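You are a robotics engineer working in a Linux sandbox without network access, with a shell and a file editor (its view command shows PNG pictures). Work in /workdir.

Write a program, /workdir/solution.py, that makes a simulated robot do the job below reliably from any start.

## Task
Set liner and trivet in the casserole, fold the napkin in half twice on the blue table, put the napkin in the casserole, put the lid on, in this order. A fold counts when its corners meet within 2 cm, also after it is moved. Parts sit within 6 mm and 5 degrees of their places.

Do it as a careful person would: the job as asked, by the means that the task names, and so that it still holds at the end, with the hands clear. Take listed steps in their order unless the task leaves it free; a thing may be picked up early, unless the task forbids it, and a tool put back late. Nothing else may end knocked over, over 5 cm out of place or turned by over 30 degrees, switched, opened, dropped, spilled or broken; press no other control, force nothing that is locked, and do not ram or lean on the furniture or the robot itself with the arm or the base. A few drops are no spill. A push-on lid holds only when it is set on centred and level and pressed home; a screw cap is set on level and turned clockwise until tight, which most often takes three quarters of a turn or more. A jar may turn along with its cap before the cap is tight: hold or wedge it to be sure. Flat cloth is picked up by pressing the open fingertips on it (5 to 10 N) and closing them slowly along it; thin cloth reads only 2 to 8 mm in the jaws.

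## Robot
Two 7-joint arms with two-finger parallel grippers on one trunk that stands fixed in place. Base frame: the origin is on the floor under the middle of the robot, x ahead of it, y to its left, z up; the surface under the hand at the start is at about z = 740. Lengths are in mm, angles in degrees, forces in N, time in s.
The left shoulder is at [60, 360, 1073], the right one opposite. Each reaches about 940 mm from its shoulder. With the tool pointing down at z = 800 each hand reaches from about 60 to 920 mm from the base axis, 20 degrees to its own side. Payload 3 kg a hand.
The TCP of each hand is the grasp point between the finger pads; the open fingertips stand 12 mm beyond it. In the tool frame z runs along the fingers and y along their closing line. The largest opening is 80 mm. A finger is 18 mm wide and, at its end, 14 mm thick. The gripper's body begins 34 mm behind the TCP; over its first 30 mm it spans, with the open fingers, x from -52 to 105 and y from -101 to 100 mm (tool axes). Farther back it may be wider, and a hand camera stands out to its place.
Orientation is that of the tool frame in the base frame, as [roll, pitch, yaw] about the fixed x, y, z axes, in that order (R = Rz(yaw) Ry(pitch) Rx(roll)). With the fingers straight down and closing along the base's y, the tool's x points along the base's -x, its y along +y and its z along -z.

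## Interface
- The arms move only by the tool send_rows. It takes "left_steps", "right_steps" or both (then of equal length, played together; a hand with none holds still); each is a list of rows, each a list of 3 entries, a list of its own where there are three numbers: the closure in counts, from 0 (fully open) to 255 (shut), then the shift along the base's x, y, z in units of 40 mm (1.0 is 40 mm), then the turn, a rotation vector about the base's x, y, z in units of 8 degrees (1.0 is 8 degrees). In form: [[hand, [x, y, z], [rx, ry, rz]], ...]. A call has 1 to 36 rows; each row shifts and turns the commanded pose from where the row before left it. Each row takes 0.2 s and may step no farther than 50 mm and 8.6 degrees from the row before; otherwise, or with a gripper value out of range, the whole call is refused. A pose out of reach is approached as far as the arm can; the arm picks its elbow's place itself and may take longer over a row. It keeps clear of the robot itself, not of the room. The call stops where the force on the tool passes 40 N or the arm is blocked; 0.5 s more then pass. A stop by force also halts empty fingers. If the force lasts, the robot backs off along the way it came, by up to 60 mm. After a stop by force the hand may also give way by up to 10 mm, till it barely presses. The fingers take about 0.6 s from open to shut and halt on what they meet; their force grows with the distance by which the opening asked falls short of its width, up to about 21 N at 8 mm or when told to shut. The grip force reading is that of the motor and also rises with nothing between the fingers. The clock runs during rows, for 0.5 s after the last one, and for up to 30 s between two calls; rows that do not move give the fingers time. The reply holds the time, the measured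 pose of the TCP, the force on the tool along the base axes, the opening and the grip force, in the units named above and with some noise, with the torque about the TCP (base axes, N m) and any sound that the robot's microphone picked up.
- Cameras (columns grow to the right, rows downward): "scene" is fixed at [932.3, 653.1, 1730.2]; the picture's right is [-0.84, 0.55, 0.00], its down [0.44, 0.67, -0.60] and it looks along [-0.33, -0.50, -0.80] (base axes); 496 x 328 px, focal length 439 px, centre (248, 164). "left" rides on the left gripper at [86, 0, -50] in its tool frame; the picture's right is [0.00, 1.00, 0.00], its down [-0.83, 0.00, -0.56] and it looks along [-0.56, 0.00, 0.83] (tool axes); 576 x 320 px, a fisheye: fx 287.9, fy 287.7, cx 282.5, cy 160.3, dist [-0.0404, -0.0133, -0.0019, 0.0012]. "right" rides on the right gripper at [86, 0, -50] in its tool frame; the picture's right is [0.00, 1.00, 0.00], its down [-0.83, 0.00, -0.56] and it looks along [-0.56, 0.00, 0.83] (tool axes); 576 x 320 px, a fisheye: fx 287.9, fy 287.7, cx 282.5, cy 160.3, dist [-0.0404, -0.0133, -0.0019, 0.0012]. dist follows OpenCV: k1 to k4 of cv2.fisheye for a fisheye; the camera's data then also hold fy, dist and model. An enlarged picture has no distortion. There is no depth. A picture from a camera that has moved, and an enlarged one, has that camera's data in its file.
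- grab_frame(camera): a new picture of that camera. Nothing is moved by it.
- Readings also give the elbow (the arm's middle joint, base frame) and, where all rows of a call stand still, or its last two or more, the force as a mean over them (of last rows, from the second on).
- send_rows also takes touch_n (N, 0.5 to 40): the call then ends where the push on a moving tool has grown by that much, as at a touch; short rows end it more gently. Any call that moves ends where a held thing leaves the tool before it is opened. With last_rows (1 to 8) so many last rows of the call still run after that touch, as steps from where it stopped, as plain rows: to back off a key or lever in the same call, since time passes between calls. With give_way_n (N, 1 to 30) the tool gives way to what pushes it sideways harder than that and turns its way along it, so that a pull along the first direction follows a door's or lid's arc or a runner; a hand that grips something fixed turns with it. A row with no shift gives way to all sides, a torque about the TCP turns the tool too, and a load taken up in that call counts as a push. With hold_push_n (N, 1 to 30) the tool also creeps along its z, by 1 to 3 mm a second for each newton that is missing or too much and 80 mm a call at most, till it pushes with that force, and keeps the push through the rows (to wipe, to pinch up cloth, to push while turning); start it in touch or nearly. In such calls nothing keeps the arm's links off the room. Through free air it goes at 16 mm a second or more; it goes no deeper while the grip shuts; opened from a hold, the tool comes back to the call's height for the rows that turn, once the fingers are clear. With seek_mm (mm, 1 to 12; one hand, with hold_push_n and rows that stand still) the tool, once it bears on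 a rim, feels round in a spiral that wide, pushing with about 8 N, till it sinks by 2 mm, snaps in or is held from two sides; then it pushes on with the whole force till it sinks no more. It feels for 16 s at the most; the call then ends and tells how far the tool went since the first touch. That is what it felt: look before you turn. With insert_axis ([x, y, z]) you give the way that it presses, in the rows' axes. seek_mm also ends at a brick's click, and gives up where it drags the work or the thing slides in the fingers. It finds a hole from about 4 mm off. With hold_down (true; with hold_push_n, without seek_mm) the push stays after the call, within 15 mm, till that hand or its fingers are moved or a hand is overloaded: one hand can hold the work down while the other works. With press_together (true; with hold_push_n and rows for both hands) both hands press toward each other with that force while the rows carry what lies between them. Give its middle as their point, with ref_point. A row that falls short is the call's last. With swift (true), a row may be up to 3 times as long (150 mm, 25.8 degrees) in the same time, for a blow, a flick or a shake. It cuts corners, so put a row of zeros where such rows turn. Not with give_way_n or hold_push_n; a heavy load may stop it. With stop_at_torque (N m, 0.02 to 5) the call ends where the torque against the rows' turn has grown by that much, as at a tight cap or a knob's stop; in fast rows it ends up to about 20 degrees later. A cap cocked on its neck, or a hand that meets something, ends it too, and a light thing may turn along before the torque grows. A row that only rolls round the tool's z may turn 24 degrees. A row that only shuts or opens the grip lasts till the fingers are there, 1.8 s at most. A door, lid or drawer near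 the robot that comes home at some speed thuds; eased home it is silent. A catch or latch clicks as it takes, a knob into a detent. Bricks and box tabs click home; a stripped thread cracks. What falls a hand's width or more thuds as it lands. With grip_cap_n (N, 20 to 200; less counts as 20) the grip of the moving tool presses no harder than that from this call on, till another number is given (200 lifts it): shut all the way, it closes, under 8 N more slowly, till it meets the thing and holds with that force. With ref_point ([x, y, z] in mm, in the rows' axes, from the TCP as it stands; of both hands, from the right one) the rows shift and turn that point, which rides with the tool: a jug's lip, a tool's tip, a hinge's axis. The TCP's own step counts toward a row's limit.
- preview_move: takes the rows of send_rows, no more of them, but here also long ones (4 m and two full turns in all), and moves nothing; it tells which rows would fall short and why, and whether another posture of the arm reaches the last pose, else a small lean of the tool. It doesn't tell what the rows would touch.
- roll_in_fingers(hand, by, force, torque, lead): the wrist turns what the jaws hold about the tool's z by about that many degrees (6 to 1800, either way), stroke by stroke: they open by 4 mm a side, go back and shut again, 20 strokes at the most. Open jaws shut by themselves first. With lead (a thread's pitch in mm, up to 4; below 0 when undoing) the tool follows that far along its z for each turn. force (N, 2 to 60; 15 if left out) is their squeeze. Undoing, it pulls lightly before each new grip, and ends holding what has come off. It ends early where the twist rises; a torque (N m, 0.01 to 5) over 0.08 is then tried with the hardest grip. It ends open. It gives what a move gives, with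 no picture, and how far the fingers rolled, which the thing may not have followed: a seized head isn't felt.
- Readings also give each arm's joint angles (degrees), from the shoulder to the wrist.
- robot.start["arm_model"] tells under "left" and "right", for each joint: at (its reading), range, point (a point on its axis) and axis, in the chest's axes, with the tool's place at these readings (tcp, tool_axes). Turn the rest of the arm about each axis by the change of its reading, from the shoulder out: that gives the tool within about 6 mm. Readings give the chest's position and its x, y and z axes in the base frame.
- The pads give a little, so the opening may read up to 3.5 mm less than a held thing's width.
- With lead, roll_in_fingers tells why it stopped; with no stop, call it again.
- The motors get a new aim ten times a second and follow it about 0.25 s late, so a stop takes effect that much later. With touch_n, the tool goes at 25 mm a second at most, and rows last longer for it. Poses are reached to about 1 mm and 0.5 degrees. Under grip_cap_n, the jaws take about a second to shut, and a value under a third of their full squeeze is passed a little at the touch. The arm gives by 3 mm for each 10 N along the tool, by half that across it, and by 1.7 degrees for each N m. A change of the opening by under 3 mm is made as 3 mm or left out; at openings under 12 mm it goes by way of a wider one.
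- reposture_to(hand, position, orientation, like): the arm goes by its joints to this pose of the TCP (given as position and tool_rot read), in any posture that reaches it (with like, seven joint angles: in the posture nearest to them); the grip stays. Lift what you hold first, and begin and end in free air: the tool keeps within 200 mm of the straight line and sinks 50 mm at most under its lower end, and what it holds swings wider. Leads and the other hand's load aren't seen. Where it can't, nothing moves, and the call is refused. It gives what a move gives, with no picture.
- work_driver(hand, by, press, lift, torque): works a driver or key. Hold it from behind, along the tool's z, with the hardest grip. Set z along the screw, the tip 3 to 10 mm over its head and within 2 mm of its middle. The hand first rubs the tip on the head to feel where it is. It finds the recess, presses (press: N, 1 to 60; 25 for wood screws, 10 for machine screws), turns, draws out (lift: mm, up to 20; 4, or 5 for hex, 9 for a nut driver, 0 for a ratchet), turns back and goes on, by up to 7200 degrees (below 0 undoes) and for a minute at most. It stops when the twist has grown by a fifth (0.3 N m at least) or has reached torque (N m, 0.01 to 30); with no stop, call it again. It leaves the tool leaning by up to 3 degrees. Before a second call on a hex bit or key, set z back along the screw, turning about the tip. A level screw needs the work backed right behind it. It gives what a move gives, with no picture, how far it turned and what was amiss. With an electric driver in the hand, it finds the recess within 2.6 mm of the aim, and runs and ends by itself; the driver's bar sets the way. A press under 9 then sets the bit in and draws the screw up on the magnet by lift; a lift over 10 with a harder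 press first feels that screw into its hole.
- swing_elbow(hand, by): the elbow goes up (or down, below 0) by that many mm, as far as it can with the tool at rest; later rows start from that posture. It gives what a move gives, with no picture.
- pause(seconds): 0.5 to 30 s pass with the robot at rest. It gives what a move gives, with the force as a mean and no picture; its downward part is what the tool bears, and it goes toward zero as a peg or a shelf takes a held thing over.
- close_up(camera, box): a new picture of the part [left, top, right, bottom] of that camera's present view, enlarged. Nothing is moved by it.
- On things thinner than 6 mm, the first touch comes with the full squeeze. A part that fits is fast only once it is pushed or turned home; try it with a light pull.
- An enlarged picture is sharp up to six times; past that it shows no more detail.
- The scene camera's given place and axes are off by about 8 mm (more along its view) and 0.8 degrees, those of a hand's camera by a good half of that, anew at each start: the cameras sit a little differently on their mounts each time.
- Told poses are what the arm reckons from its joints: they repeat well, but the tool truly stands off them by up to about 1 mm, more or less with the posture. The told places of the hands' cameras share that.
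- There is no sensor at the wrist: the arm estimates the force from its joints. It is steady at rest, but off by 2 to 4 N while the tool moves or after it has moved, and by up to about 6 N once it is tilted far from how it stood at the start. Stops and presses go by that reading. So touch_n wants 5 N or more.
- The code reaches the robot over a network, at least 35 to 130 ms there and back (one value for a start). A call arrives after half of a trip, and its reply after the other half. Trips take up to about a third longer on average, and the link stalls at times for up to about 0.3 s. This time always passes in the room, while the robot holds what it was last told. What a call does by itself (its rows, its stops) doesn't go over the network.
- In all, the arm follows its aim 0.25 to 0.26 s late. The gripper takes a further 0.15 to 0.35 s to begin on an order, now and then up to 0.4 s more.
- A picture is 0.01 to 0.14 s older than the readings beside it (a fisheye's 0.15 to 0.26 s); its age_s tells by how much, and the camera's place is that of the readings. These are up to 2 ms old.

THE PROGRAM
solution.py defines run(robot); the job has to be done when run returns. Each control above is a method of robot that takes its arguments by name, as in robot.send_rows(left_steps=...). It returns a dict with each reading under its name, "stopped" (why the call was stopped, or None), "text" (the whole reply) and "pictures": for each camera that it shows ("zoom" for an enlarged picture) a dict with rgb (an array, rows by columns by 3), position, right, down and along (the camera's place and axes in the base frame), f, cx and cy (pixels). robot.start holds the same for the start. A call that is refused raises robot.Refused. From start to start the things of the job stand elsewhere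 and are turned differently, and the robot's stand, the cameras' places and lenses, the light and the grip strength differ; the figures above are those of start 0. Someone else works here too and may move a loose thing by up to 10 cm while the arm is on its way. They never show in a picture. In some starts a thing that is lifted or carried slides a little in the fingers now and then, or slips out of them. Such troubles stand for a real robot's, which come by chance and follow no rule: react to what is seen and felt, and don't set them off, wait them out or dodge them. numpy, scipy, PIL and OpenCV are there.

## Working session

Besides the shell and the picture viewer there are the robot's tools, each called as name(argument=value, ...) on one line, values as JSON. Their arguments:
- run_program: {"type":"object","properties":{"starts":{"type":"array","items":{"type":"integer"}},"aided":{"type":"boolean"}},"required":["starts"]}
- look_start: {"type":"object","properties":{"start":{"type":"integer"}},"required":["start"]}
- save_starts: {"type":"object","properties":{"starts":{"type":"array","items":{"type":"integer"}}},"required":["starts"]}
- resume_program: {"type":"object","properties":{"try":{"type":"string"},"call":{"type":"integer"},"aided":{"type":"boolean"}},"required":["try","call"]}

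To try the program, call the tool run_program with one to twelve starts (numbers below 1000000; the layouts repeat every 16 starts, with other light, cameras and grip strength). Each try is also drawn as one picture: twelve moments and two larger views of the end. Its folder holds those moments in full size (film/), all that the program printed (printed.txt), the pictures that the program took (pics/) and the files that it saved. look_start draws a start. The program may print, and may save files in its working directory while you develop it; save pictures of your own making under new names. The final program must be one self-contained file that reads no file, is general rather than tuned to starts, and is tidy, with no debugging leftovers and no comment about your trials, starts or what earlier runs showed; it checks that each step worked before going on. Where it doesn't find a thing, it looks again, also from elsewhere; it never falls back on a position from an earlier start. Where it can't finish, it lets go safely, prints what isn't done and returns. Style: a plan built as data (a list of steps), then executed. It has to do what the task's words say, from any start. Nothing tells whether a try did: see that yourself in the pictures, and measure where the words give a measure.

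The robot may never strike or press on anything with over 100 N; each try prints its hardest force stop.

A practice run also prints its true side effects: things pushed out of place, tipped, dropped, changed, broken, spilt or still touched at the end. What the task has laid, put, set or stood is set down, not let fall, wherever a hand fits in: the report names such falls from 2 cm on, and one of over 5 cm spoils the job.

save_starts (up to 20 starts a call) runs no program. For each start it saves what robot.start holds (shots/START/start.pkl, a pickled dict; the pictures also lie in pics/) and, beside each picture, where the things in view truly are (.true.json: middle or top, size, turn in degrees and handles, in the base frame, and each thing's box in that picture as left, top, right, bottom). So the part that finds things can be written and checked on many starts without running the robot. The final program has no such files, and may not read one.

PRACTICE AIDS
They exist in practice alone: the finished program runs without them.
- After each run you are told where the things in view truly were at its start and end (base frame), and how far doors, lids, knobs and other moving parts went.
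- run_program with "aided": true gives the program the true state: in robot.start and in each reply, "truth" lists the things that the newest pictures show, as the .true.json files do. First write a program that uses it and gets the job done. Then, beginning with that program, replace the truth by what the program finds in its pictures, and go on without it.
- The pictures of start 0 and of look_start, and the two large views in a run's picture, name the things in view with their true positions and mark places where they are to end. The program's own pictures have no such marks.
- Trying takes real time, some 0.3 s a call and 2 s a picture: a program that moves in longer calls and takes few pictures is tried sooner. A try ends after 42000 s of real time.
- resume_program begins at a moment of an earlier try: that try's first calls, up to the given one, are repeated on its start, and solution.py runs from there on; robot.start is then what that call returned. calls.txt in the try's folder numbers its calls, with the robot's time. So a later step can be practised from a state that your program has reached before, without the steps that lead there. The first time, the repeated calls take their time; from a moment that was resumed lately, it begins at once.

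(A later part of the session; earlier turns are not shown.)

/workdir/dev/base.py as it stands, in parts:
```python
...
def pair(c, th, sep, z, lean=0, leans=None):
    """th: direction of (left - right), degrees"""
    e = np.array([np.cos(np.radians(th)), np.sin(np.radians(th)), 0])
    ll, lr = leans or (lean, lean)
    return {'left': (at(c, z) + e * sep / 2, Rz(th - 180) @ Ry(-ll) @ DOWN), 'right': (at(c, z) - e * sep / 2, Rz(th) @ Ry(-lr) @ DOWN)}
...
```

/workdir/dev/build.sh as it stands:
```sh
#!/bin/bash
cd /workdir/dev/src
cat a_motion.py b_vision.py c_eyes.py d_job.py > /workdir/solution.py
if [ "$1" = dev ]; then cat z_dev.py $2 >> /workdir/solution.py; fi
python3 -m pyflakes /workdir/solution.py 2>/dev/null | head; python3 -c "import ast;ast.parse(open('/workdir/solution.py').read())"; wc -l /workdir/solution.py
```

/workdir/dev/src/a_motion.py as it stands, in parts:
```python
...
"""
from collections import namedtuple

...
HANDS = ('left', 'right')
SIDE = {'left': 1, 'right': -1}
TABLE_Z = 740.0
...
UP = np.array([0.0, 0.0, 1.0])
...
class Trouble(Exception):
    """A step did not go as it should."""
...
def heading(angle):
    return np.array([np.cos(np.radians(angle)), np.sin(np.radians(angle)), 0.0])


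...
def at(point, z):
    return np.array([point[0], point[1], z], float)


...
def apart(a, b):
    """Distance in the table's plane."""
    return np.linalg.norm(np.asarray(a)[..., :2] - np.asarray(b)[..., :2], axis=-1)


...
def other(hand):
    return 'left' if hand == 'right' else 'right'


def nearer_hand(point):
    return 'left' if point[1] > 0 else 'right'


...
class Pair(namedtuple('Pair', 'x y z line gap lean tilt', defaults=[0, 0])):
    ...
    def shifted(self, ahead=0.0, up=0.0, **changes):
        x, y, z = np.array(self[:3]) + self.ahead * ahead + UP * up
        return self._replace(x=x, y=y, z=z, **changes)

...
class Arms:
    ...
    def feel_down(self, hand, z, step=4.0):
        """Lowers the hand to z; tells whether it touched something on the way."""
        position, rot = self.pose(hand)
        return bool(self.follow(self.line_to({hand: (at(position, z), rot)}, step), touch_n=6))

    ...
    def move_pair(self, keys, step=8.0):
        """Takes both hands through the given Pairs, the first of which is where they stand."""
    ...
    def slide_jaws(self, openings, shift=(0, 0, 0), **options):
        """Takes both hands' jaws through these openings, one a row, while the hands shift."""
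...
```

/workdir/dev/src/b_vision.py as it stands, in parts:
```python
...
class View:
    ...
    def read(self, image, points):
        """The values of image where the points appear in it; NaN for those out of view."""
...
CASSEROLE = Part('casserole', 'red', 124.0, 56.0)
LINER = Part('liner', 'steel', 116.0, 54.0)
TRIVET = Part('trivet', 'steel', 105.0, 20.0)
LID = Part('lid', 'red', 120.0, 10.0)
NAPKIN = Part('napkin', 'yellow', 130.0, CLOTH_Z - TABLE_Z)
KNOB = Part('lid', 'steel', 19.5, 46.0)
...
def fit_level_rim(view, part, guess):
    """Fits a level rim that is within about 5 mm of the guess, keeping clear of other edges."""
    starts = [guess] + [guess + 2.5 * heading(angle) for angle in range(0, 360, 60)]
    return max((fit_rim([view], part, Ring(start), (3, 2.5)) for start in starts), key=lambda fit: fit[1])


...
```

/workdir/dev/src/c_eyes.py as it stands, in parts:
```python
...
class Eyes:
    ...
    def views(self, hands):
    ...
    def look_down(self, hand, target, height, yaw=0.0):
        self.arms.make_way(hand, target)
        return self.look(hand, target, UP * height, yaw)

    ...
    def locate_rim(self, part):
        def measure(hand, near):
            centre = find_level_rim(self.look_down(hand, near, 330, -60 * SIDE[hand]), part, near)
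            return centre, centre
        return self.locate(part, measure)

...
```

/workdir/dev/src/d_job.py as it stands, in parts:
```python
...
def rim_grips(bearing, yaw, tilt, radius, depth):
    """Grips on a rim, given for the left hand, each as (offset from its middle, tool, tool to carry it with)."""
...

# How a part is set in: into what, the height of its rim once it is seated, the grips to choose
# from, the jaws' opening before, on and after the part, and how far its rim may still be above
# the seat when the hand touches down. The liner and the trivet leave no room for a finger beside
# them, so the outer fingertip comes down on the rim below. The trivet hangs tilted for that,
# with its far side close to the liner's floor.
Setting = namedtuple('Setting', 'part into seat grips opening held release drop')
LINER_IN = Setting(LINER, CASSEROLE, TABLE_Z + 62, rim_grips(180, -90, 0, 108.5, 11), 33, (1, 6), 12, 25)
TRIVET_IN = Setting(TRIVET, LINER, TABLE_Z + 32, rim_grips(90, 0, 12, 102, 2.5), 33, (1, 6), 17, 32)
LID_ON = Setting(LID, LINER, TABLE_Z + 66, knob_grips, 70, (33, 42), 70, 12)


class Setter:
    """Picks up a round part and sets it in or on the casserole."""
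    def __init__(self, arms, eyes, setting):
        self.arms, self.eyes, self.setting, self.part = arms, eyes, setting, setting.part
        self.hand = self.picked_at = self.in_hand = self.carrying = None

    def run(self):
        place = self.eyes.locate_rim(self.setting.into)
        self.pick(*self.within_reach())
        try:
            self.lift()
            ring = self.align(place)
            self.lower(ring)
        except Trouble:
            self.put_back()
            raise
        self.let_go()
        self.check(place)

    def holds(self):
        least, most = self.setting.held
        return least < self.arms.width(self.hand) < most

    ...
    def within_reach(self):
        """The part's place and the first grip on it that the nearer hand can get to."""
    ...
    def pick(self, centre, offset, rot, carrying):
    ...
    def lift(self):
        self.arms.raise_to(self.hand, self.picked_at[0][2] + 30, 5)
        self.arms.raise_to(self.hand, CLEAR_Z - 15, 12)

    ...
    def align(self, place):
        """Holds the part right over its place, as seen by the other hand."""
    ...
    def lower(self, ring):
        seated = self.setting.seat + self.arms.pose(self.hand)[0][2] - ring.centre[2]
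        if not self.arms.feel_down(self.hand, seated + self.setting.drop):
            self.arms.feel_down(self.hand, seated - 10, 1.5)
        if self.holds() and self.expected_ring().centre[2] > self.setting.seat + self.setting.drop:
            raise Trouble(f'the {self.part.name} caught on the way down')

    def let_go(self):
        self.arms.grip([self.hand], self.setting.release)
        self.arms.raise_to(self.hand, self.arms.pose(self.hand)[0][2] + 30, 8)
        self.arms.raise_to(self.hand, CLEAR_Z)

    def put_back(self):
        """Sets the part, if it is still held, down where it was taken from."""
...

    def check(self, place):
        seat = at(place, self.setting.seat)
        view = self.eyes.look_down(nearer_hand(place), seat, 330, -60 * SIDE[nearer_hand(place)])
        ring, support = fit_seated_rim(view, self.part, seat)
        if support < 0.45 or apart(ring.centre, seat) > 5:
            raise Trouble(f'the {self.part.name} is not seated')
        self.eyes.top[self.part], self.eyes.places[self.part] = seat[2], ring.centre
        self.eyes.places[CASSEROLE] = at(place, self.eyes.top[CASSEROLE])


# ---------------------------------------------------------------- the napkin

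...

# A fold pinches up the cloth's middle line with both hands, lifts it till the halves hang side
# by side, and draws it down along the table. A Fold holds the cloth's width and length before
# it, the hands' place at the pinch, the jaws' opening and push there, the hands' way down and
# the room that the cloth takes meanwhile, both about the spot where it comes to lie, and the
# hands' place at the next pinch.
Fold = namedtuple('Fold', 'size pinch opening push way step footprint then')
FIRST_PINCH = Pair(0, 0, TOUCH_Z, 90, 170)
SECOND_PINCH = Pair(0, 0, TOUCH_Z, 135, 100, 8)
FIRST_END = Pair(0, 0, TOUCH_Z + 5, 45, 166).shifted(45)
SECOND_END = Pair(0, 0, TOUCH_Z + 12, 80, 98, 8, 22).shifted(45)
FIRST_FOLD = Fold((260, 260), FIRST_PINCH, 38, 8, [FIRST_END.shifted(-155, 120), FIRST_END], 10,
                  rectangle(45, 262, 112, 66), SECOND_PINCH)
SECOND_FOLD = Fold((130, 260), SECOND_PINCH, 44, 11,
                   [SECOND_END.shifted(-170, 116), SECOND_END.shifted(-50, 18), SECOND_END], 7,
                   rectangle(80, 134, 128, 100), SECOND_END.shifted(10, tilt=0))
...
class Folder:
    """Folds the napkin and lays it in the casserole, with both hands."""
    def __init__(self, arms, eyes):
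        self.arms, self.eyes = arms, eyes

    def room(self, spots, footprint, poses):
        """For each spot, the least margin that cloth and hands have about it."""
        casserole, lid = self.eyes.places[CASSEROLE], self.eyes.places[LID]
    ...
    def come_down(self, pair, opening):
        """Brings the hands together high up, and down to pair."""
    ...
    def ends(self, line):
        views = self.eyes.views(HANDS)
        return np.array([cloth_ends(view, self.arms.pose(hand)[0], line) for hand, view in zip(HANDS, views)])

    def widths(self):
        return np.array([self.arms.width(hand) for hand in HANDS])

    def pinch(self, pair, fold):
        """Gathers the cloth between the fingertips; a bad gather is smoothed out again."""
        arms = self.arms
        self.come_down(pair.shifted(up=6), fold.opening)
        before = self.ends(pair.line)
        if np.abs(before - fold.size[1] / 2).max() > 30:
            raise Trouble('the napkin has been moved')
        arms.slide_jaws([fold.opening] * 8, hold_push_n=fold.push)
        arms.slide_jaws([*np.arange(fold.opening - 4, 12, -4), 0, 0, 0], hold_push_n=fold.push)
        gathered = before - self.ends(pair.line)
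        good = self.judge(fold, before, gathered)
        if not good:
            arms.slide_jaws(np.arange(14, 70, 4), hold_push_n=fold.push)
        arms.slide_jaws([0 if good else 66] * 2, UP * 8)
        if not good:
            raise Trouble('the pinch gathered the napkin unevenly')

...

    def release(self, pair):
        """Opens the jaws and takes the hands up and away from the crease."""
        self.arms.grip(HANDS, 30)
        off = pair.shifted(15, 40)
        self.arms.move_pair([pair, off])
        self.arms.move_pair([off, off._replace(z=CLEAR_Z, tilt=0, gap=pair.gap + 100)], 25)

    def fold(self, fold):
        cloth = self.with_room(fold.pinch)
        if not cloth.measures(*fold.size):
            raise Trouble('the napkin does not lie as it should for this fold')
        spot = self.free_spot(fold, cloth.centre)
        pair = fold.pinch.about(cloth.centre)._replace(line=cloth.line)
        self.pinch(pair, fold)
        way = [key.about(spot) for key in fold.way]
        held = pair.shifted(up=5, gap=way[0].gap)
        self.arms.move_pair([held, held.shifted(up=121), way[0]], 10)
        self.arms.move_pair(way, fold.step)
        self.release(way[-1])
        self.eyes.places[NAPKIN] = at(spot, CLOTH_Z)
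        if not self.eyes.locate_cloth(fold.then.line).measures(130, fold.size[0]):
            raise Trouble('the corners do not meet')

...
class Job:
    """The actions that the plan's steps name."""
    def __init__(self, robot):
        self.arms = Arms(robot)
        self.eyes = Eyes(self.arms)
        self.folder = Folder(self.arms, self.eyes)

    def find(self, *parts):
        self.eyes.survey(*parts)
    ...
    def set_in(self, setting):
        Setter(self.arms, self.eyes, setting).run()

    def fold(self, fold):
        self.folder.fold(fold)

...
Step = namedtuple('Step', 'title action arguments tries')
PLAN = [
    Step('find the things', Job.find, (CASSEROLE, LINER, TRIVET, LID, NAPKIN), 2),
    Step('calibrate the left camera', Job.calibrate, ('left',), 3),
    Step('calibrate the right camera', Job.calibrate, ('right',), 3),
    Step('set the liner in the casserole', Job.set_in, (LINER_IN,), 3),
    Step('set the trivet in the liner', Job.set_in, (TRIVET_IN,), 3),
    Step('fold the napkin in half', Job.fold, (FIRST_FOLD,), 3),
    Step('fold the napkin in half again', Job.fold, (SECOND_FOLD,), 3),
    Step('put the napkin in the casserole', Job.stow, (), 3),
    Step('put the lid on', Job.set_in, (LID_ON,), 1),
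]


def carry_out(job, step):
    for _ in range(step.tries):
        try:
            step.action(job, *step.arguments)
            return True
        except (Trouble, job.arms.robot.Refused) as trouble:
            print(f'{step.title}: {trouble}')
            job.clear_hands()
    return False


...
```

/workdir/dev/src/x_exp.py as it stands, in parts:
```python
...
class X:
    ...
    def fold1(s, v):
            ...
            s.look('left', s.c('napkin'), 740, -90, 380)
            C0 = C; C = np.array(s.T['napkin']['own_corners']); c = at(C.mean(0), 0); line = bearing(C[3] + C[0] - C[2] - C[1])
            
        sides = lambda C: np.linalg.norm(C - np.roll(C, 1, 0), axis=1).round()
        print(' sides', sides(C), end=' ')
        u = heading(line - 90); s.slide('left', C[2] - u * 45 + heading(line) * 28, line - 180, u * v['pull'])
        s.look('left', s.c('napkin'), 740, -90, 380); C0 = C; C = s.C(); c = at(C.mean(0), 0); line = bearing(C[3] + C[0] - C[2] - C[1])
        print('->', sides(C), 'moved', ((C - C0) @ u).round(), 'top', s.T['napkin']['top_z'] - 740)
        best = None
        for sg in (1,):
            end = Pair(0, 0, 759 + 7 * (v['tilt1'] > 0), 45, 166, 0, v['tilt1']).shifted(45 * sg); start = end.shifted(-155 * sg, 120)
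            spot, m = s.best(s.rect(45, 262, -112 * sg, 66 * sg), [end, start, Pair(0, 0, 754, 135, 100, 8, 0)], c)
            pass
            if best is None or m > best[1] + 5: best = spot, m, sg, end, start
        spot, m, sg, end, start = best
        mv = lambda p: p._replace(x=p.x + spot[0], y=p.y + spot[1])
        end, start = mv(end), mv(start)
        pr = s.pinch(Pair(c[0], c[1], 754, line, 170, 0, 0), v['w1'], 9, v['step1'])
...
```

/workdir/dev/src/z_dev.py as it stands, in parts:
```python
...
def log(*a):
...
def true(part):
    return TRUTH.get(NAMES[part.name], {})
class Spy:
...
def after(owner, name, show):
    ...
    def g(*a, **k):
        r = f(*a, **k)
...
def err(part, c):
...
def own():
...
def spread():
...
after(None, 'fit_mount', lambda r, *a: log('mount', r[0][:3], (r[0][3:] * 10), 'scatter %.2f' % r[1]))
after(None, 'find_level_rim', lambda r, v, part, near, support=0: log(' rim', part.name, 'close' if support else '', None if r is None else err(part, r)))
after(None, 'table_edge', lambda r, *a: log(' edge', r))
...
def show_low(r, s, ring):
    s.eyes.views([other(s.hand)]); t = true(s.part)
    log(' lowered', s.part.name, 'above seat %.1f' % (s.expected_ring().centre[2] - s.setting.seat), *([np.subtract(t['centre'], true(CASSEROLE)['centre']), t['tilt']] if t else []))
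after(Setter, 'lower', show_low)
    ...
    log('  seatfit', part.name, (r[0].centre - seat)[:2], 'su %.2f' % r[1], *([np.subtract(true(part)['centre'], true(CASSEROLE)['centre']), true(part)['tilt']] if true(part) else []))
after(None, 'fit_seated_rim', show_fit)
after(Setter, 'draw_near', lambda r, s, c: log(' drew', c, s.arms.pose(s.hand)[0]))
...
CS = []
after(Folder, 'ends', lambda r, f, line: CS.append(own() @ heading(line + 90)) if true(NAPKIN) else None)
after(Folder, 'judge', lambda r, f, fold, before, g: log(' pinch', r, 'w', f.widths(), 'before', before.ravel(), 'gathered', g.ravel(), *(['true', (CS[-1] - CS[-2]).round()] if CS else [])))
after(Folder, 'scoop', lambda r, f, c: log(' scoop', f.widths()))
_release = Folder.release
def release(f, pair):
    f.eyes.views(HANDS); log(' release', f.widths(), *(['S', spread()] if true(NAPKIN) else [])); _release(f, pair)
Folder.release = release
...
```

```bash
cd /workdir/dev/src; python3 - <<'E'
def sub(f,a,b):
    s=open(f).read(); assert s.count(a)==1,(f,a,s.count(a)); open(f,'w').write(s.replace(a,b))
f='d_job.py'
sub(f,'''# How a part is set in: into what, the height of its rim once it is seated, the grips to choose
# from, the jaws' opening before, on and after the part, and how far its rim may still be above
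# the seat when the hand touches down. The liner and the trivet leave no room for a finger beside
# them, so the outer fingertip comes down on the rim below. The trivet hangs tilted for that,
# with its far side close to the liner's floor.
Setting = namedtuple('Setting', 'part into seat grips opening held release drop')
LINER_IN = Setting(LINER, CASSEROLE, TABLE_Z + 62, rim_grips(180, -90, 0, 108.5, 11), 33, (1, 6), 12, 25)
TRIVET_IN = Setting(TRIVET, LINER, TABLE_Z + 32, rim_grips(90, 0, 12, 102, 2.5), 33, (1, 6), 17, 32)
LID_ON = Setting(LID, LINER, TABLE_Z + 66, knob_grips, 70, (33, 42), 70, 12)
''','''# How a part is set in: into what, the height of its rim once it is seated, the rim that shows
# it to be so, the grips to choose from, the jaws' opening before, on and after the part, and how
# far it may still be above its seat when the hand touches down. The liner and the trivet leave no
# room for a finger beside them, so the outer fingertip comes down on the rim below. The trivet
# hangs tilted for that, with its far side close to the liner's floor.
Setting = namedtuple('Setting', 'part into seat mark grips opening held release drop')
LINER_IN = Setting(LINER, CASSEROLE, TABLE_Z + 62, LINER, rim_grips(180, -90, 0, 108.5, 11), 33, (1, 6), 12, 25)
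TRIVET_IN = Setting(TRIVET, LINER, TABLE_Z + 32, TRIVET, rim_grips(90, 0, 12, 102, 2.5), 33, (1, 6), 17, 32)
LID_ON = Setting(LID, LINER, TABLE_Z + 64, KNOB, knob_grips, 70, (33, 42), 70, 4)
''')
sub(f,'''        self.hand = self.picked_at = self.in_hand = self.carrying = None

    def run(self):
        place = self.eyes.locate_rim(self.setting.into)
        self.pick(*self.within_reach())
        try:
            self.lift()
            ring = self.align(place)
            self.lower(ring)
        except Trouble:
            self.put_back()
            raise
        self.let_go()
        self.check(place)
''','''        self.hand = self.picked_at = self.in_hand = self.carrying = self.brought_to = None

    def run(self):
        if self.brought_to is not None and self.seated():
            return
        place = self.eyes.locate_rim(self.setting.into)
        self.pick(*self.within_reach())
        try:
            self.lift()
            self.brought_to = place
            self.lower(self.align(place))
        except Trouble:
            self.put_back()
            raise
        self.let_go()
        if not self.seated():
            raise Trouble(f'the {self.part.name} is not seated')
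''')
sub(f,'''        if not self.arms.feel_down(self.hand, seated + self.setting.drop):
''','''        if not self.arms.feel_down(self.hand, seated + self.setting.drop + 6):
''')
s=open(f).read()
a=s.index('    def check(self, place):'); b=s.index('# ---------------------------------------------------------------- the napkin')
s=s[:a]+'''    def seated(self):
        """Looks whether the part sits level and centred in its seat."""
        eyes, mark, hand = self.eyes, self.setting.mark, nearer_hand(self.brought_to)
        seat = at(self.brought_to, self.setting.seat + mark.height - self.part.height)
        ring, support = fit_level_rim(eyes.look_down(hand, seat, 330, -60 * SIDE[hand]), mark, seat)
        if support < 0.6 or apart(ring.centre, seat) > 5:
            return False
        eyes.top[self.part], eyes.places[self.part] = self.setting.seat, at(ring.centre, self.setting.seat)
        eyes.places[CASSEROLE] = at(seat, eyes.top[CASSEROLE])
        return True


'''+s[b:]
open(f,'w').write(s)
sub(f,'''# it, the hands' place at the pinch, the jaws' opening and push there, the hands' way down and
# the room that the cloth takes meanwhile, both about the spot where it comes to lie, and the
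# hands' place at the next pinch.
Fold = namedtuple('Fold', 'size pinch opening push way step footprint then')
''','''# it, the hands' place at the pinch, the jaws' openings and pushes to try there, the least that
# each hand's jaws read with all layers between them, the hands' way down and the room that the
# cloth takes meanwhile, both about the spot where it comes to lie, and the hands' next place.
Fold = namedtuple('Fold', 'size pinch gathers thickness way step footprint then')
''')
sub(f,'''FIRST_FOLD = Fold((260, 260), FIRST_PINCH, 38, 8, [FIRST_END.shifted(-155, 120), FIRST_END], 10,
''','''FIRST_FOLD = Fold((260, 260), FIRST_PINCH, [(38, 8), (36, 10)], (1.2, 1.2),
                  [FIRST_END.shifted(-155, 120), FIRST_END], 10,
''')
sub(f,'SECOND_FOLD = Fold((130, 260), SECOND_PINCH, 44, 11,','SECOND_FOLD = Fold((130, 260), SECOND_PINCH, [(42, 10), (45, 11), (38, 13), (44, 11)], (1.5, 2.55),')
s=open(f).read()
a=s.index('    def pinch(self, pair, fold):'); b=s.index('    def release(self, pair):')
s=s[:a]+'''    def holds(self, fold):
        return np.all(self.widths() > fold.thickness) and self.widths().max() < 6.6

    def pinch(self, pair, fold):
        """Gathers the cloth between the fingertips and lifts it a little; a bad gather is smoothed out."""
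        arms = self.arms
        opening, push = fold.gathers[self.pinches[fold.size] % len(fold.gathers)]
        self.come_down(pair.shifted(up=6), opening)
        before = self.ends(pair.line)
        if np.abs(before - fold.size[1] / 2).max() > 40 or np.abs(np.diff(before)).max() > 16:
            raise Trouble('the napkin has been moved')
        self.pinches[fold.size] += 1
        arms.slide_jaws([opening] * 8, hold_push_n=push)
        arms.slide_jaws([*np.arange(opening - 4, 12, -4), 0, 0, 0], hold_push_n=push)
        if evenly_gathered(before - self.ends(pair.line)) and self.holds(fold):
            arms.slide_jaws([0] * 4, UP * 16)
            if self.holds(fold):
                return
            arms.slide_jaws([0] * 3, UP * -12)
            arms.slide_jaws([0] * 8, hold_push_n=push)
        arms.slide_jaws(np.arange(14, 76, 4), hold_push_n=push)
        arms.slide_jaws([74] * 2, UP * 8)
        raise Trouble('the pinch did not gather all layers evenly')

'''+s[b:]
open(f,'w').write(s)
sub(f,'''# A fold pinches up''','''def evenly_gathered(drawn):
    """Whether each hand's pinch drew in the cloth's two ends by about the same."""
    return drawn.min() > 9 and drawn.max() < 27 and np.abs(np.diff(drawn)).max() < 9


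# A fold pinches up''')
sub(f,'''        self.arms, self.eyes = arms, eyes

    def room''','''        self.arms, self.eyes = arms, eyes
        self.pinches = Counter()

    def room''')
sub('a_motion.py','from collections import namedtuple','from collections import Counter, namedtuple')
sub(f,'''        held = pair.shifted(up=5, gap=way[0].gap)
        self.arms.move_pair([held, held.shifted(up=121), way[0]], 10)
''','''        held = pair.shifted(up=13, gap=way[0].gap)
        self.arms.move_pair([held, held.shifted(up=113), way[0]], 10)
''')
sub(f,'''        self.folder = Folder(self.arms, self.eyes)
''','''        self.folder = Folder(self.arms, self.eyes)
        self.setters = {}
''')
sub(f,'''        Setter(self.arms, self.eyes, setting).run()
''','''        self.setters.setdefault(setting.part, Setter(self.arms, self.eyes, setting)).run()
''')
s=open(f).read()
a=s.index('PLAN = ['); b=s.index('def carry_out')
s=s[:a]+'''PLAN = [
    Step('find the things', Job.find, (CASSEROLE, LINER, TRIVET, LID, NAPKIN), 2),
    Step('calibrate the left camera', Job.calibrate, ('left',), 4),
    Step('calibrate the right camera', Job.calibrate, ('right',), 4),
    Step('set the liner in the casserole', Job.set_in, (LINER_IN,), 6),
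    Step('set the trivet in the liner', Job.set_in, (TRIVET_IN,), 6),
    Step('fold the napkin in half', Job.fold, (FIRST_FOLD,), 6),
    Step('fold the napkin in half again', Job.fold, (SECOND_FOLD,), 8),
    Step('put the napkin in the casserole', Job.stow, (), 5),
    Step('put the lid on', Job.set_in, (LID_ON,), 6),
]


'''+s[b:]
open(f,'w').write(s)

s=open('z_dev.py').read()
s=s.replace("after(None, 'fit_seated_rim', show_fit)","""after(Setter, 'seated', lambda r, s: log(' seated', s.part.name, r, 'su %.2f' % FIT[0][1], (FIT[0][0].centre - s.brought_to)[:2], *([np.subtract(true(s.part)['centre'], true(CASSEROLE)['centre']), true(s.part)['tilt']] if true(s.part) else [])))
FIT = [0]
after(None, 'fit_level_rim', lambda r, *a: FIT.__setitem__(0, r))""")
s=s.replace("lambda r, v, part, near, support=0: log(' rim', part.name, 'close' if support else '', None if r is None else err(part, r))","lambda r, v, part, near, support=0: log(' rim', part.name, 'close' if support else '', None if r is None else err(part, r), 'su %.2f' % FIT[0][1])")
a=s.index("after(Folder, 'ends'"); b=s.index("after(Folder, 'scoop'")
s=s[:a]+'''ENDS = []
def show_ends(r, f, line):
    ENDS.append((r, f))
    if true(NAPKIN): CS.append(own() @ heading(line + 90))
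after(Folder, 'ends', show_ends)
after(None, 'evenly_gathered', lambda r, g: log(' pinch', r, 'w', ENDS[-1][1].widths(), 'before', ENDS[-2][0].ravel().round(), 'gathered', g.ravel().round(), *(['true', (CS[-1] - CS[-2]).round()] if CS else [])))
after(Folder, 'holds', lambda r, f, fold: log(' holds', r, f.widths()))
'''+s[b:]
s=s.replace("""def release(f, pair):
    f.eyes.views(HANDS); log(' release', f.widths(), *(['S', spread()] if true(NAPKIN) else [])); _release(f, pair)""","""def release(f, pair):
    log(' release', f.widths()); _release(f, pair)""")
s=s.replace("    s.eyes.views([other(s.hand)]); t = true(s.part)\n","    t = None\n")
open('z_dev.py','w').write(s)
E
grep -n "rim'" z_dev.py | cut -c1-150; ../build.sh dev; cd /workdir; python3 -c "import solution" ; rm -f log.txt
cat > dev/lg.sh <<'E'
#!/bin/bash
# lg.sh run pattern
for d in $(ls -dv /workdir/runs/$1_start*); do echo "=== ${d##*start}"; grep -E "$2" $d/log.txt | sed 's/^ *[0-9]* #[0-9]* *//; s/\. / /g; s/\.\]/]/g; s/\[ */[/g' | tr -s ' ' | cut -c1-${3:-160}; done
E
chmod +x dev/lg.sh
```

```text
48:after(None, 'find_level_rim', lambda r, v, part, near, support=0: log(' rim', part.name, 'close' if support else '', None if r is None else err(par
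54:after(None, 'fit_loose_rim', show_loose)
64:after(None, 'fit_level_rim', lambda r, *a: FIT.__setitem__(0, r))
1162 /workdir/solution.py
```

run_program(starts=[0,1,2,3,6,7,8,9,11,12,13,15], aided=true)

```text
start 0: the program ran to its end; ended at 570 s after 302 calls; force stops 0; side effects: none; picture: runs/029_start0/film.png
truly, at the start (base frame, mm): casserole middle [498.0, -149.0, 768.0], turned -96.0 degrees; steel liner middle [669.0, -461.0, 767.0], turned -122.0 degrees; steel trivet middle [554.0, 423.0, 750.0], turned 29.0 degrees; napkin middle [500.0, 133.0, 741.0], its own corners [[367.0, 257.0, 741.0], [380.0, -2.0, 742.0], [632.0, 8.0, 743.0], [626.0, 267.0, 742.0]], 100% lying open; blue table top [700.0, 0.0, 740.0], turned -90.0 degrees; casserole top [498.0, -149.0, 756.0], turned -96.0 degrees; casserole lid middle [856.0, 51.0, 763.0], turned -134.0 degrees
truly, at the end (base frame, mm): casserole middle [497.0, -149.0, 768.0], turned -96.0 degrees; steel liner middle [497.0, -148.0, 775.0], turned -126.0 degrees; steel trivet middle [496.0, -145.0, 762.0], turned 30.0 degrees; napkin middle [486.0, 151.0, 741.0], its own corners [[625.0, 157.0, 741.0], [399.0, 37.0, 741.0], [404.0, 35.0, 743.0], [621.0, 155.0, 743.0]], 50% lying open; blue table top [700.0, 0.0, 740.0], turned -90.0 degrees; casserole top [497.0, -149.0, 756.0], turned -96.0 degrees; casserole lid middle [856.0, 51.0, 763.0], turned -134.0 degrees
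set the liner in the casserole: the liner has been moved
fold the napkin in half again: the pinch did not gather all layers evenly
fold the napkin in half again: the pinch did not gather all layers evenly
fold the napkin in half again: the pinch did not gather all layers evenly
fold the napkin in half again: the pinch did not gather all layers evenly
fold the napkin in half again: the pinch did not gather all layers evenly
fold the napkin in half again: the pinch did not gather all layers evenly
fold the napkin in half again: the napkin has been moved
fold the napkin in half again: the napkin has been moved
Not done: fold the napkin in half again; put the napkin in the casserole; put the lid on

start 1: the program ran to its end; ended at 498 s after 258 calls; force stops 0; side effects: none; picture: runs/029_start1/film.png
truly, at the start (base frame, mm): casserole middle [540.0, -216.0, 768.0], turned -106.0 degrees; steel liner middle [477.0, -517.0, 767.0], turned -87.0 degrees; steel trivet middle [647.0, 396.0, 750.0], turned 77.0 degrees; napkin middle [520.0, 88.0, 741.0], its own corners [[384.0, 208.0, 741.0], [405.0, -50.0, 743.0], [656.0, -33.0, 743.0], [642.0, 225.0, 742.0]], 100% lying open; blue table top [700.0, -50.0, 740.0], turned -90.0 degrees; casserole top [540.0, -216.0, 756.0], turned -106.0 degrees; casserole lid middle [857.0, 0.0, 763.0], turned 103.0 degrees
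truly, at the end (base frame, mm): casserole middle [539.0, -216.0, 768.0], turned -106.0 degrees; steel liner middle [540.0, -216.0, 775.0], turned -86.0 degrees; steel trivet middle [541.0, -214.0, 762.0], turned 77.0 degrees; napkin middle [500.0, 85.0, 742.0], its own corners [[637.0, 111.0, 741.0], [435.0, -40.0, 741.0], [440.0, -43.0, 743.0], [626.0, 115.0, 743.0]], 50% lying open; blue table top [700.0, -50.0, 740.0], turned -90.0 degrees; casserole top [539.0, -216.0, 756.0], turned -106.0 degrees; casserole lid middle [857.0, 0.0, 763.0], turned 103.0 degrees
fold the napkin in half again: the pinch did not gather all layers evenly
fold the napkin in half again: the pinch did not gather all layers evenly
fold the napkin in half again: the pinch did not gather all layers evenly
fold the napkin in half again: the napkin has been moved
fold the napkin in half again: the napkin has been moved
fold the napkin in half again: the napkin has been moved
fold the napkin in half again: the napkin has been moved
fold the napkin in half again: the napkin has been moved
Not done: fold the napkin in half again; put the napkin in the casserole; put the lid on

start 2: the program ran to its end; ended at 572 s after 294 calls; force stops 0; side effects: none; picture: runs/029_start2/film.png
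truly, at the start (base frame, mm): casserole middle [496.0, -159.0, 768.0], turned -91.0 degrees; steel liner middle [523.0, -466.0, 767.0], turned -34.0 degrees; steel trivet middle [578.0, 430.0, 750.0], turned -170.0 degrees; napkin middle [520.0, 138.0, 741.0], its own corners [[384.0, 258.0, 741.0], [405.0, 0.0, 743.0], [656.0, 17.0, 743.0], [642.0, 275.0, 742.0]], 100% lying open; blue table top [700.0, 0.0, 740.0], turned -90.0 degrees; casserole top [496.0, -159.0, 756.0], turned -91.0 degrees; casserole lid middle [844.0, 65.0, 763.0], turned 87.0 degrees
truly, at the end (base frame, mm): casserole middle [495.0, -159.0, 768.0], turned -91.0 degrees; steel liner middle [496.0, -157.0, 775.0], turned -39.0 degrees; steel trivet middle [497.0, -156.0, 762.0], turned -172.0 degrees; napkin middle [470.0, 143.0, 742.0], its own corners [[605.0, 142.0, 741.0], [377.0, 36.0, 741.0], [389.0, 31.0, 742.0], [606.0, 144.0, 743.0]], 50% lying open; blue table top [700.0, 0.0, 740.0], turned -90.0 degrees; casserole top [495.0, -159.0, 756.0], turned -91.0 degrees; casserole lid middle [844.0, 65.0, 763.0], turned 87.0 degrees
fold the napkin in half again: the pinch did not gather all layers evenly
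fold the napkin in half again: the pinch did not gather all layers evenly
fold the napkin in half again: the pinch did not gather all layers evenly
fold the napkin in half again: the pinch did not gather all layers evenly
fold the napkin in half again: the pinch did not gather all layers evenly
fold the napkin in half again: the pinch did not gather all layers evenly
fold the napkin in half again: the napkin has been moved
fold the napkin in half again: the napkin has been moved
Not done: fold the napkin in half again; put the napkin in the casserole; put the lid on

start 3: the program ran to its end; ended at 430 s after 264 calls; force stops 0; side effects: none; picture: runs/029_start3/film.png
truly, at the start (base frame, mm): casserole middle [482.0, -195.0, 768.0], turned -89.0 degrees; steel liner middle [469.0, -516.0, 767.0], turned 132.0 degrees; steel trivet middle [603.0, 375.0, 750.0], turned 15.0 degrees; napkin middle [520.0, 88.0, 741.0], its own corners [[384.0, 208.0, 741.0], [405.0, -50.0, 743.0], [656.0, -33.0, 743.0], [642.0, 225.0, 742.0]], 100% lying open; blue table top [700.0, -50.0, 740.0], turned -90.0 degrees; casserole top [482.0, -195.0, 756.0], turned -89.0 degrees; casserole lid middle [850.0, -39.0, 763.0], turned 21.0 degrees
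truly, at the end (base frame, mm): casserole middle [480.0, -195.0, 768.0], turned -89.0 degrees; steel liner middle [482.0, -194.0, 775.0], turned 129.0 degrees; steel trivet middle [482.0, -191.0, 762.0], turned 15.0 degrees; napkin middle [525.0, 135.0, 741.0], its own corners [[659.0, 185.0, 742.0], [473.0, 4.0, 741.0], [477.0, 0.0, 743.0], [661.0, 182.0, 743.0]], 52% lying open; blue table top [700.0, -50.0, 740.0], turned -90.0 degrees; casserole top [480.0, -195.0, 756.0], turned -89.0 degrees; casserole lid middle [850.0, -39.0, 763.0], turned 21.0 degrees
fold the napkin in half again: a hand cannot get to its pose
fold the napkin in half again: a hand cannot get to its pose
fold the napkin in half again: a hand cannot get to its pose
fold the napkin in half again: a hand cannot get to its pose
fold the napkin in half again: a hand cannot get to its pose
fold the napkin in half again: a hand cannot get to its pose
fold the napkin in half again: a hand cannot get to its pose
fold the napkin in half again: a hand cannot get to its pose
Not done: fold the napkin in half again; put the napkin in the casserole; put the lid on

start 6: the program ran to its end; ended at 553 s after 296 calls; force stops 0; side effects: none; picture: runs/029_start6/film.png
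truly, at the start (base frame, mm): casserole middle [582.0, -172.0, 768.0], turned -90.0 degrees; steel liner middle [608.0, -474.0, 767.0], turned -161.0 degrees; steel trivet middle [627.0, 426.0, 750.0], turned 124.0 degrees; napkin middle [520.0, 138.0, 741.0], its own corners [[384.0, 258.0, 741.0], [405.0, 0.0, 743.0], [656.0, 17.0, 743.0], [642.0, 275.0, 742.0]], 100% lying open; blue table top [700.0, 0.0, 740.0], turned -90.0 degrees; casserole top [582.0, -172.0, 756.0], turned -90.0 degrees; casserole lid middle [879.0, 20.0, 763.0], turned -102.0 degrees
truly, at the end (base frame, mm): casserole middle [582.0, -172.0, 768.0], turned -90.0 degrees; steel liner middle [581.0, -170.0, 775.0], turned -158.0 degrees; steel trivet middle [581.0, -169.0, 762.0], turned 124.0 degrees; napkin middle [575.0, -172.0, 759.0], its own corners [[617.0, -252.0, 760.0], [615.0, -247.0, 758.0], [604.0, -246.0, 757.0], [614.0, -253.0, 764.0]], 27% lying open; blue table top [700.0, 0.0, 740.0], turned -90.0 degrees; casserole lid middle [581.0, -169.0, 817.0], turned -101.0 degrees
fold the napkin in half again: the pinch did not gather all layers evenly
fold the napkin in half again: the pinch did not gather all layers evenly
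Done.

start 7: the program ran to its end; ended at 459 s after 248 calls; force stops 0; side effects: none; picture: runs/029_start7/film.png
truly, at the start (base frame, mm): casserole middle [624.0, -67.0, 768.0], turned -89.0 degrees; steel liner middle [652.0, -337.0, 767.0], turned -5.0 degrees; steel trivet middle [688.0, 542.0, 750.0], turned 50.0 degrees; napkin middle [620.0, 238.0, 741.0], its own corners [[484.0, 358.0, 741.0], [505.0, 100.0, 743.0], [756.0, 117.0, 743.0], [742.0, 375.0, 742.0]], 100% lying open; blue table top [800.0, 100.0, 740.0], turned -90.0 degrees; casserole top [624.0, -67.0, 756.0], turned -89.0 degrees; casserole lid middle [902.0, 143.0, 763.0], turned 88.0 degrees
truly, at the end (base frame, mm): casserole middle [624.0, -66.0, 768.0], turned -90.0 degrees; blue table top [800.0, 100.0, 740.0], turned -90.0 degrees; casserole lid middle [622.0, -64.0, 817.0], turned 88.0 degrees
Done.

start 8: the program ran to its end; ended at 494 s after 302 calls; force stops 0; side effects: none; picture: runs/029_start8/film.png
truly, at the start (base frame, mm): casserole middle [494.0, -245.0, 768.0], turned -91.0 degrees; steel liner middle [493.0, -565.0, 767.0], turned -121.0 degrees; steel trivet middle [643.0, 386.0, 750.0], turned 94.0 degrees; napkin middle [482.0, 34.0, 741.0], its own corners [[349.0, 157.0, 741.0], [363.0, -101.0, 742.0], [615.0, -90.0, 743.0], [607.0, 168.0, 742.0]], 100% lying open; blue table top [700.0, -100.0, 740.0], turned -90.0 degrees; casserole top [494.0, -245.0, 756.0], turned -91.0 degrees; casserole lid middle [822.0, 41.0, 763.0], turned 1.0 degrees
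truly, at the end (base frame, mm): casserole middle [494.0, -245.0, 768.0], turned -91.0 degrees; steel liner middle [497.0, -244.0, 775.0], turned -122.0 degrees; steel trivet middle [497.0, -241.0, 762.0], turned 95.0 degrees; napkin middle [504.0, 75.0, 744.0], its own corners [[543.0, -5.0, 742.0], [567.0, 22.0, 742.0], [542.0, 4.0, 741.0], [550.0, -4.0, 744.0]], 27% lying open; blue table top [700.0, -100.0, 740.0], turned -90.0 degrees; casserole top [494.0, -245.0, 756.0], turned -91.0 degrees; casserole lid middle [822.0, 41.0, 763.0], turned 1.0 degrees
fold the napkin in half again: the pinch did not gather all layers evenly
put the napkin in the casserole: a hand cannot get to its pose
put the napkin in the casserole: a hand cannot get to its pose
put the napkin in the casserole: a hand cannot get to its pose
put the napkin in the casserole: a hand cannot get to its pose
put the napkin in the casserole: a hand cannot get to its pose
Not done: put the napkin in the casserole; put the lid on

start 9: the program ran to its end; ended at 331 s after 207 calls; force stops 0; side effects: none; picture: runs/029_start9/film.png
truly, at the start (base frame, mm): casserole middle [550.0, -176.0, 768.0], turned 177.0 degrees; steel liner middle [523.0, -487.0, 767.0], turned -179.0 degrees; steel trivet middle [671.0, 473.0, 750.0], turned 165.0 degrees; napkin middle [570.0, 138.0, 741.0], its own corners [[434.0, 258.0, 741.0], [455.0, 0.0, 743.0], [706.0, 17.0, 743.0], [692.0, 275.0, 742.0]], 100% lying open; blue table top [750.0, 0.0, 740.0], turned -90.0 degrees; casserole top [550.0, -176.0, 756.0], turned 177.0 degrees; casserole lid middle [912.0, -101.0, 763.0], turned 67.0 degrees
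truly, at the end (base frame, mm): casserole middle [550.0, -176.0, 768.0], turned 177.0 degrees; steel liner middle [551.0, -174.0, 775.0], turned -179.0 degrees; steel trivet middle [552.0, -173.0, 762.0], turned 159.0 degrees; napkin middle [570.0, 161.0, 741.0], its own corners [[433.0, 281.0, 741.0], [453.0, 23.0, 743.0], [704.0, 40.0, 743.0], [692.0, 298.0, 742.0]], 100% lying open; blue table top [750.0, 0.0, 740.0], turned -90.0 degrees; casserole top [550.0, -176.0, 756.0], turned 177.0 degrees; casserole lid middle [912.0, -101.0, 763.0], turned 67.0 degrees
fold the napkin in half: a hand cannot get to its pose
fold the napkin in half: a hand cannot get to its pose
fold the napkin in half: a hand cannot get to its pose
fold the napkin in half: a hand cannot get to its pose
fold the napkin in half: a hand cannot get to its pose
fold the napkin in half: a hand cannot get to its pose
Not done: fold the napkin in half; fold the napkin in half again; put the napkin in the casserole; put the lid on

start 11: the program ran to its end; ended at 446 s after 249 calls; force stops 0; side effects: none; picture: runs/029_start11/film.png
truly, at the start (base frame, mm): casserole middle [508.0, -188.0, 768.0], turned -93.0 degrees; steel liner middle [588.0, -511.0, 767.0], turned -61.0 degrees; steel trivet middle [541.0, 359.0, 750.0], turned 6.0 degrees; napkin middle [487.0, 113.0, 741.0], its own corners [[347.0, 228.0, 741.0], [376.0, -29.0, 742.0], [627.0, -3.0, 743.0], [604.0, 254.0, 742.0]], 100% lying open; blue table top [700.0, -50.0, 740.0], turned -90.0 degrees; casserole top [508.0, -188.0, 756.0], turned -93.0 degrees; casserole lid middle [828.0, -72.0, 763.0], turned -113.0 degrees
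truly, at the end (base frame, mm): casserole middle [508.0, -188.0, 768.0], turned -93.0 degrees; steel liner middle [508.0, -188.0, 775.0], turned -62.0 degrees; steel trivet middle [508.0, -186.0, 762.0], turned 8.0 degrees; blue table top [700.0, -50.0, 740.0], turned -90.0 degrees; casserole lid middle [509.0, -189.0, 817.0], turned -113.0 degrees
set the trivet in the liner: stopped in row 4 (left hand): the held thing left the tool; the commanded pose is now the measured one
Done.

start 12: the program ran to its end; ended at 448 s after 257 calls; force stops 0; side effects: pressed on partition with the arm or base; picture: runs/029_start12/film.png
truly, at the start (base frame, mm): casserole middle [582.0, -53.0, 768.0], turned -93.0 degrees; steel liner middle [595.0, -346.0, 767.0], turned -103.0 degrees; steel trivet middle [665.0, 528.0, 750.0], turned 135.0 degrees; napkin middle [494.0, 243.0, 741.0], its own corners [[365.0, 370.0, 741.0], [371.0, 112.0, 742.0], [623.0, 115.0, 743.0], [623.0, 373.0, 742.0]], 100% lying open; blue table top [700.0, 100.0, 740.0], turned -90.0 degrees; casserole top [582.0, -53.0, 756.0], turned -93.0 degrees; casserole lid middle [894.0, 166.0, 763.0], turned 124.0 degrees
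truly, at the end (base frame, mm): casserole middle [583.0, -53.0, 768.0], turned -93.0 degrees; steel liner middle [582.0, -52.0, 775.0], turned -101.0 degrees; blue table top [700.0, 100.0, 740.0], turned -90.0 degrees; casserole lid middle [582.0, -51.0, 817.0], turned 124.0 degrees
fold the napkin in half again: stopped in row 1 (right hand): the arm was blocked (forearm on something outside); the commanded pose is now the measured one
Done.

start 13: the program ran to its end; ended at 511 s after 307 calls; force stops 4, the hardest at 57 N; side effects: none; picture: runs/029_start13/film.png
truly, at the start (base frame, mm): casserole middle [542.0, -111.0, 768.0], turned -93.0 degrees; steel liner middle [550.0, -445.0, 767.0], turned -87.0 degrees; steel trivet middle [540.0, 488.0, 750.0], turned -117.0 degrees; napkin middle [482.0, 177.0, 741.0], its own corners [[342.0, 292.0, 741.0], [372.0, 35.0, 741.0], [622.0, 61.0, 743.0], [599.0, 318.0, 742.0]], 100% lying open; blue table top [700.0, 50.0, 740.0], turned -90.0 degrees; casserole top [542.0, -111.0, 756.0], turned -93.0 degrees; casserole lid middle [855.0, 178.0, 763.0], turned 23.0 degrees
truly, at the end (base frame, mm): casserole middle [549.0, -115.0, 768.0], turned -90.0 degrees; steel liner middle [549.0, -116.0, 775.0], turned -80.0 degrees; steel trivet middle [549.0, -113.0, 762.0], turned -112.0 degrees; napkin middle [594.0, -157.0, 779.0], its own corners [[574.0, -224.0, 811.0], [520.0, -211.0, 773.0], [504.0, -204.0, 772.0], [636.0, -229.0, 795.0]], 21% lying open; blue table top [700.0, 50.0, 740.0], turned -90.0 degrees; casserole top [549.0, -115.0, 756.0], turned -90.0 degrees; casserole lid middle [855.0, 178.0, 763.0], turned 23.0 degrees
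set the trivet in the liner: the trivet has been moved
set the trivet in the liner: the trivet has been moved
set the trivet in the liner: the trivet has been moved
set the trivet in the liner: the trivet has been moved
set the trivet in the liner: the trivet has been moved
put the napkin in the casserole: a hand cannot get to its pose
put the napkin in the casserole: stopped in row 7 (right hand): the force on the tool passed its limit at 57 N (the readings are from after the stop); the commanded pose is now the measured one
put the napkin in the casserole: stopped in row 8 (right hand): the force on the tool passed its limit at 51 N (the readings are from after the stop); the commanded pose is now the measured one
put the napkin in the casserole: stopped in row 6 (right hand): the force on the tool passed its limit at 40 N (the readings are from after the stop); the commanded pose is now the measured one
put the napkin in the casserole: stopped in row 8 (right hand): the force on the tool passed its limit at 48 N (the readings are from after the stop); the commanded pose is now the measured one
Not done: put the napkin in the casserole; put the lid on

start 15: the program ran to its end; ended at 471 s after 289 calls; force stops 0; side effects: none; picture: runs/029_start15/film.png
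truly, at the start (base frame, mm): casserole middle [499.0, -134.0, 768.0], turned 11.0 degrees; steel liner middle [487.0, -423.0, 767.0], turned 179.0 degrees; steel trivet middle [630.0, 499.0, 750.0], turned 116.0 degrees; napkin middle [520.0, 188.0, 741.0], its own corners [[384.0, 308.0, 741.0], [405.0, 50.0, 743.0], [656.0, 67.0, 743.0], [642.0, 325.0, 742.0]], 100% lying open; blue table top [700.0, 50.0, 740.0], turned -90.0 degrees; casserole top [499.0, -134.0, 756.0], turned 11.0 degrees; casserole lid middle [850.0, 70.0, 763.0], turned 177.0 degrees
truly, at the end (base frame, mm): casserole middle [499.0, -134.0, 768.0], turned 11.0 degrees; steel liner middle [500.0, -133.0, 775.0], turned 178.0 degrees; steel trivet middle [501.0, -132.0, 762.0], turned 112.0 degrees; napkin middle [532.0, 189.0, 744.0], its own corners [[584.0, 115.0, 745.0], [573.0, 120.0, 742.0], [568.0, 114.0, 741.0], [583.0, 113.0, 746.0]], 26% lying open; blue table top [700.0, 50.0, 740.0], turned -90.0 degrees; casserole top [499.0, -134.0, 756.0], turned 11.0 degrees; casserole lid middle [850.0, 70.0, 763.0], turned 177.0 degrees
set the trivet in the liner: the trivet has been moved
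put the napkin in the casserole: a hand cannot get to its pose
put the napkin in the casserole: a hand cannot get to its pose
put the napkin in the casserole: a hand cannot get to its pose
put the napkin in the casserole: a hand cannot get to its pose
put the napkin in the casserole: a hand cannot get to its pose
Not done: put the napkin in the casserole; put the lid on
```

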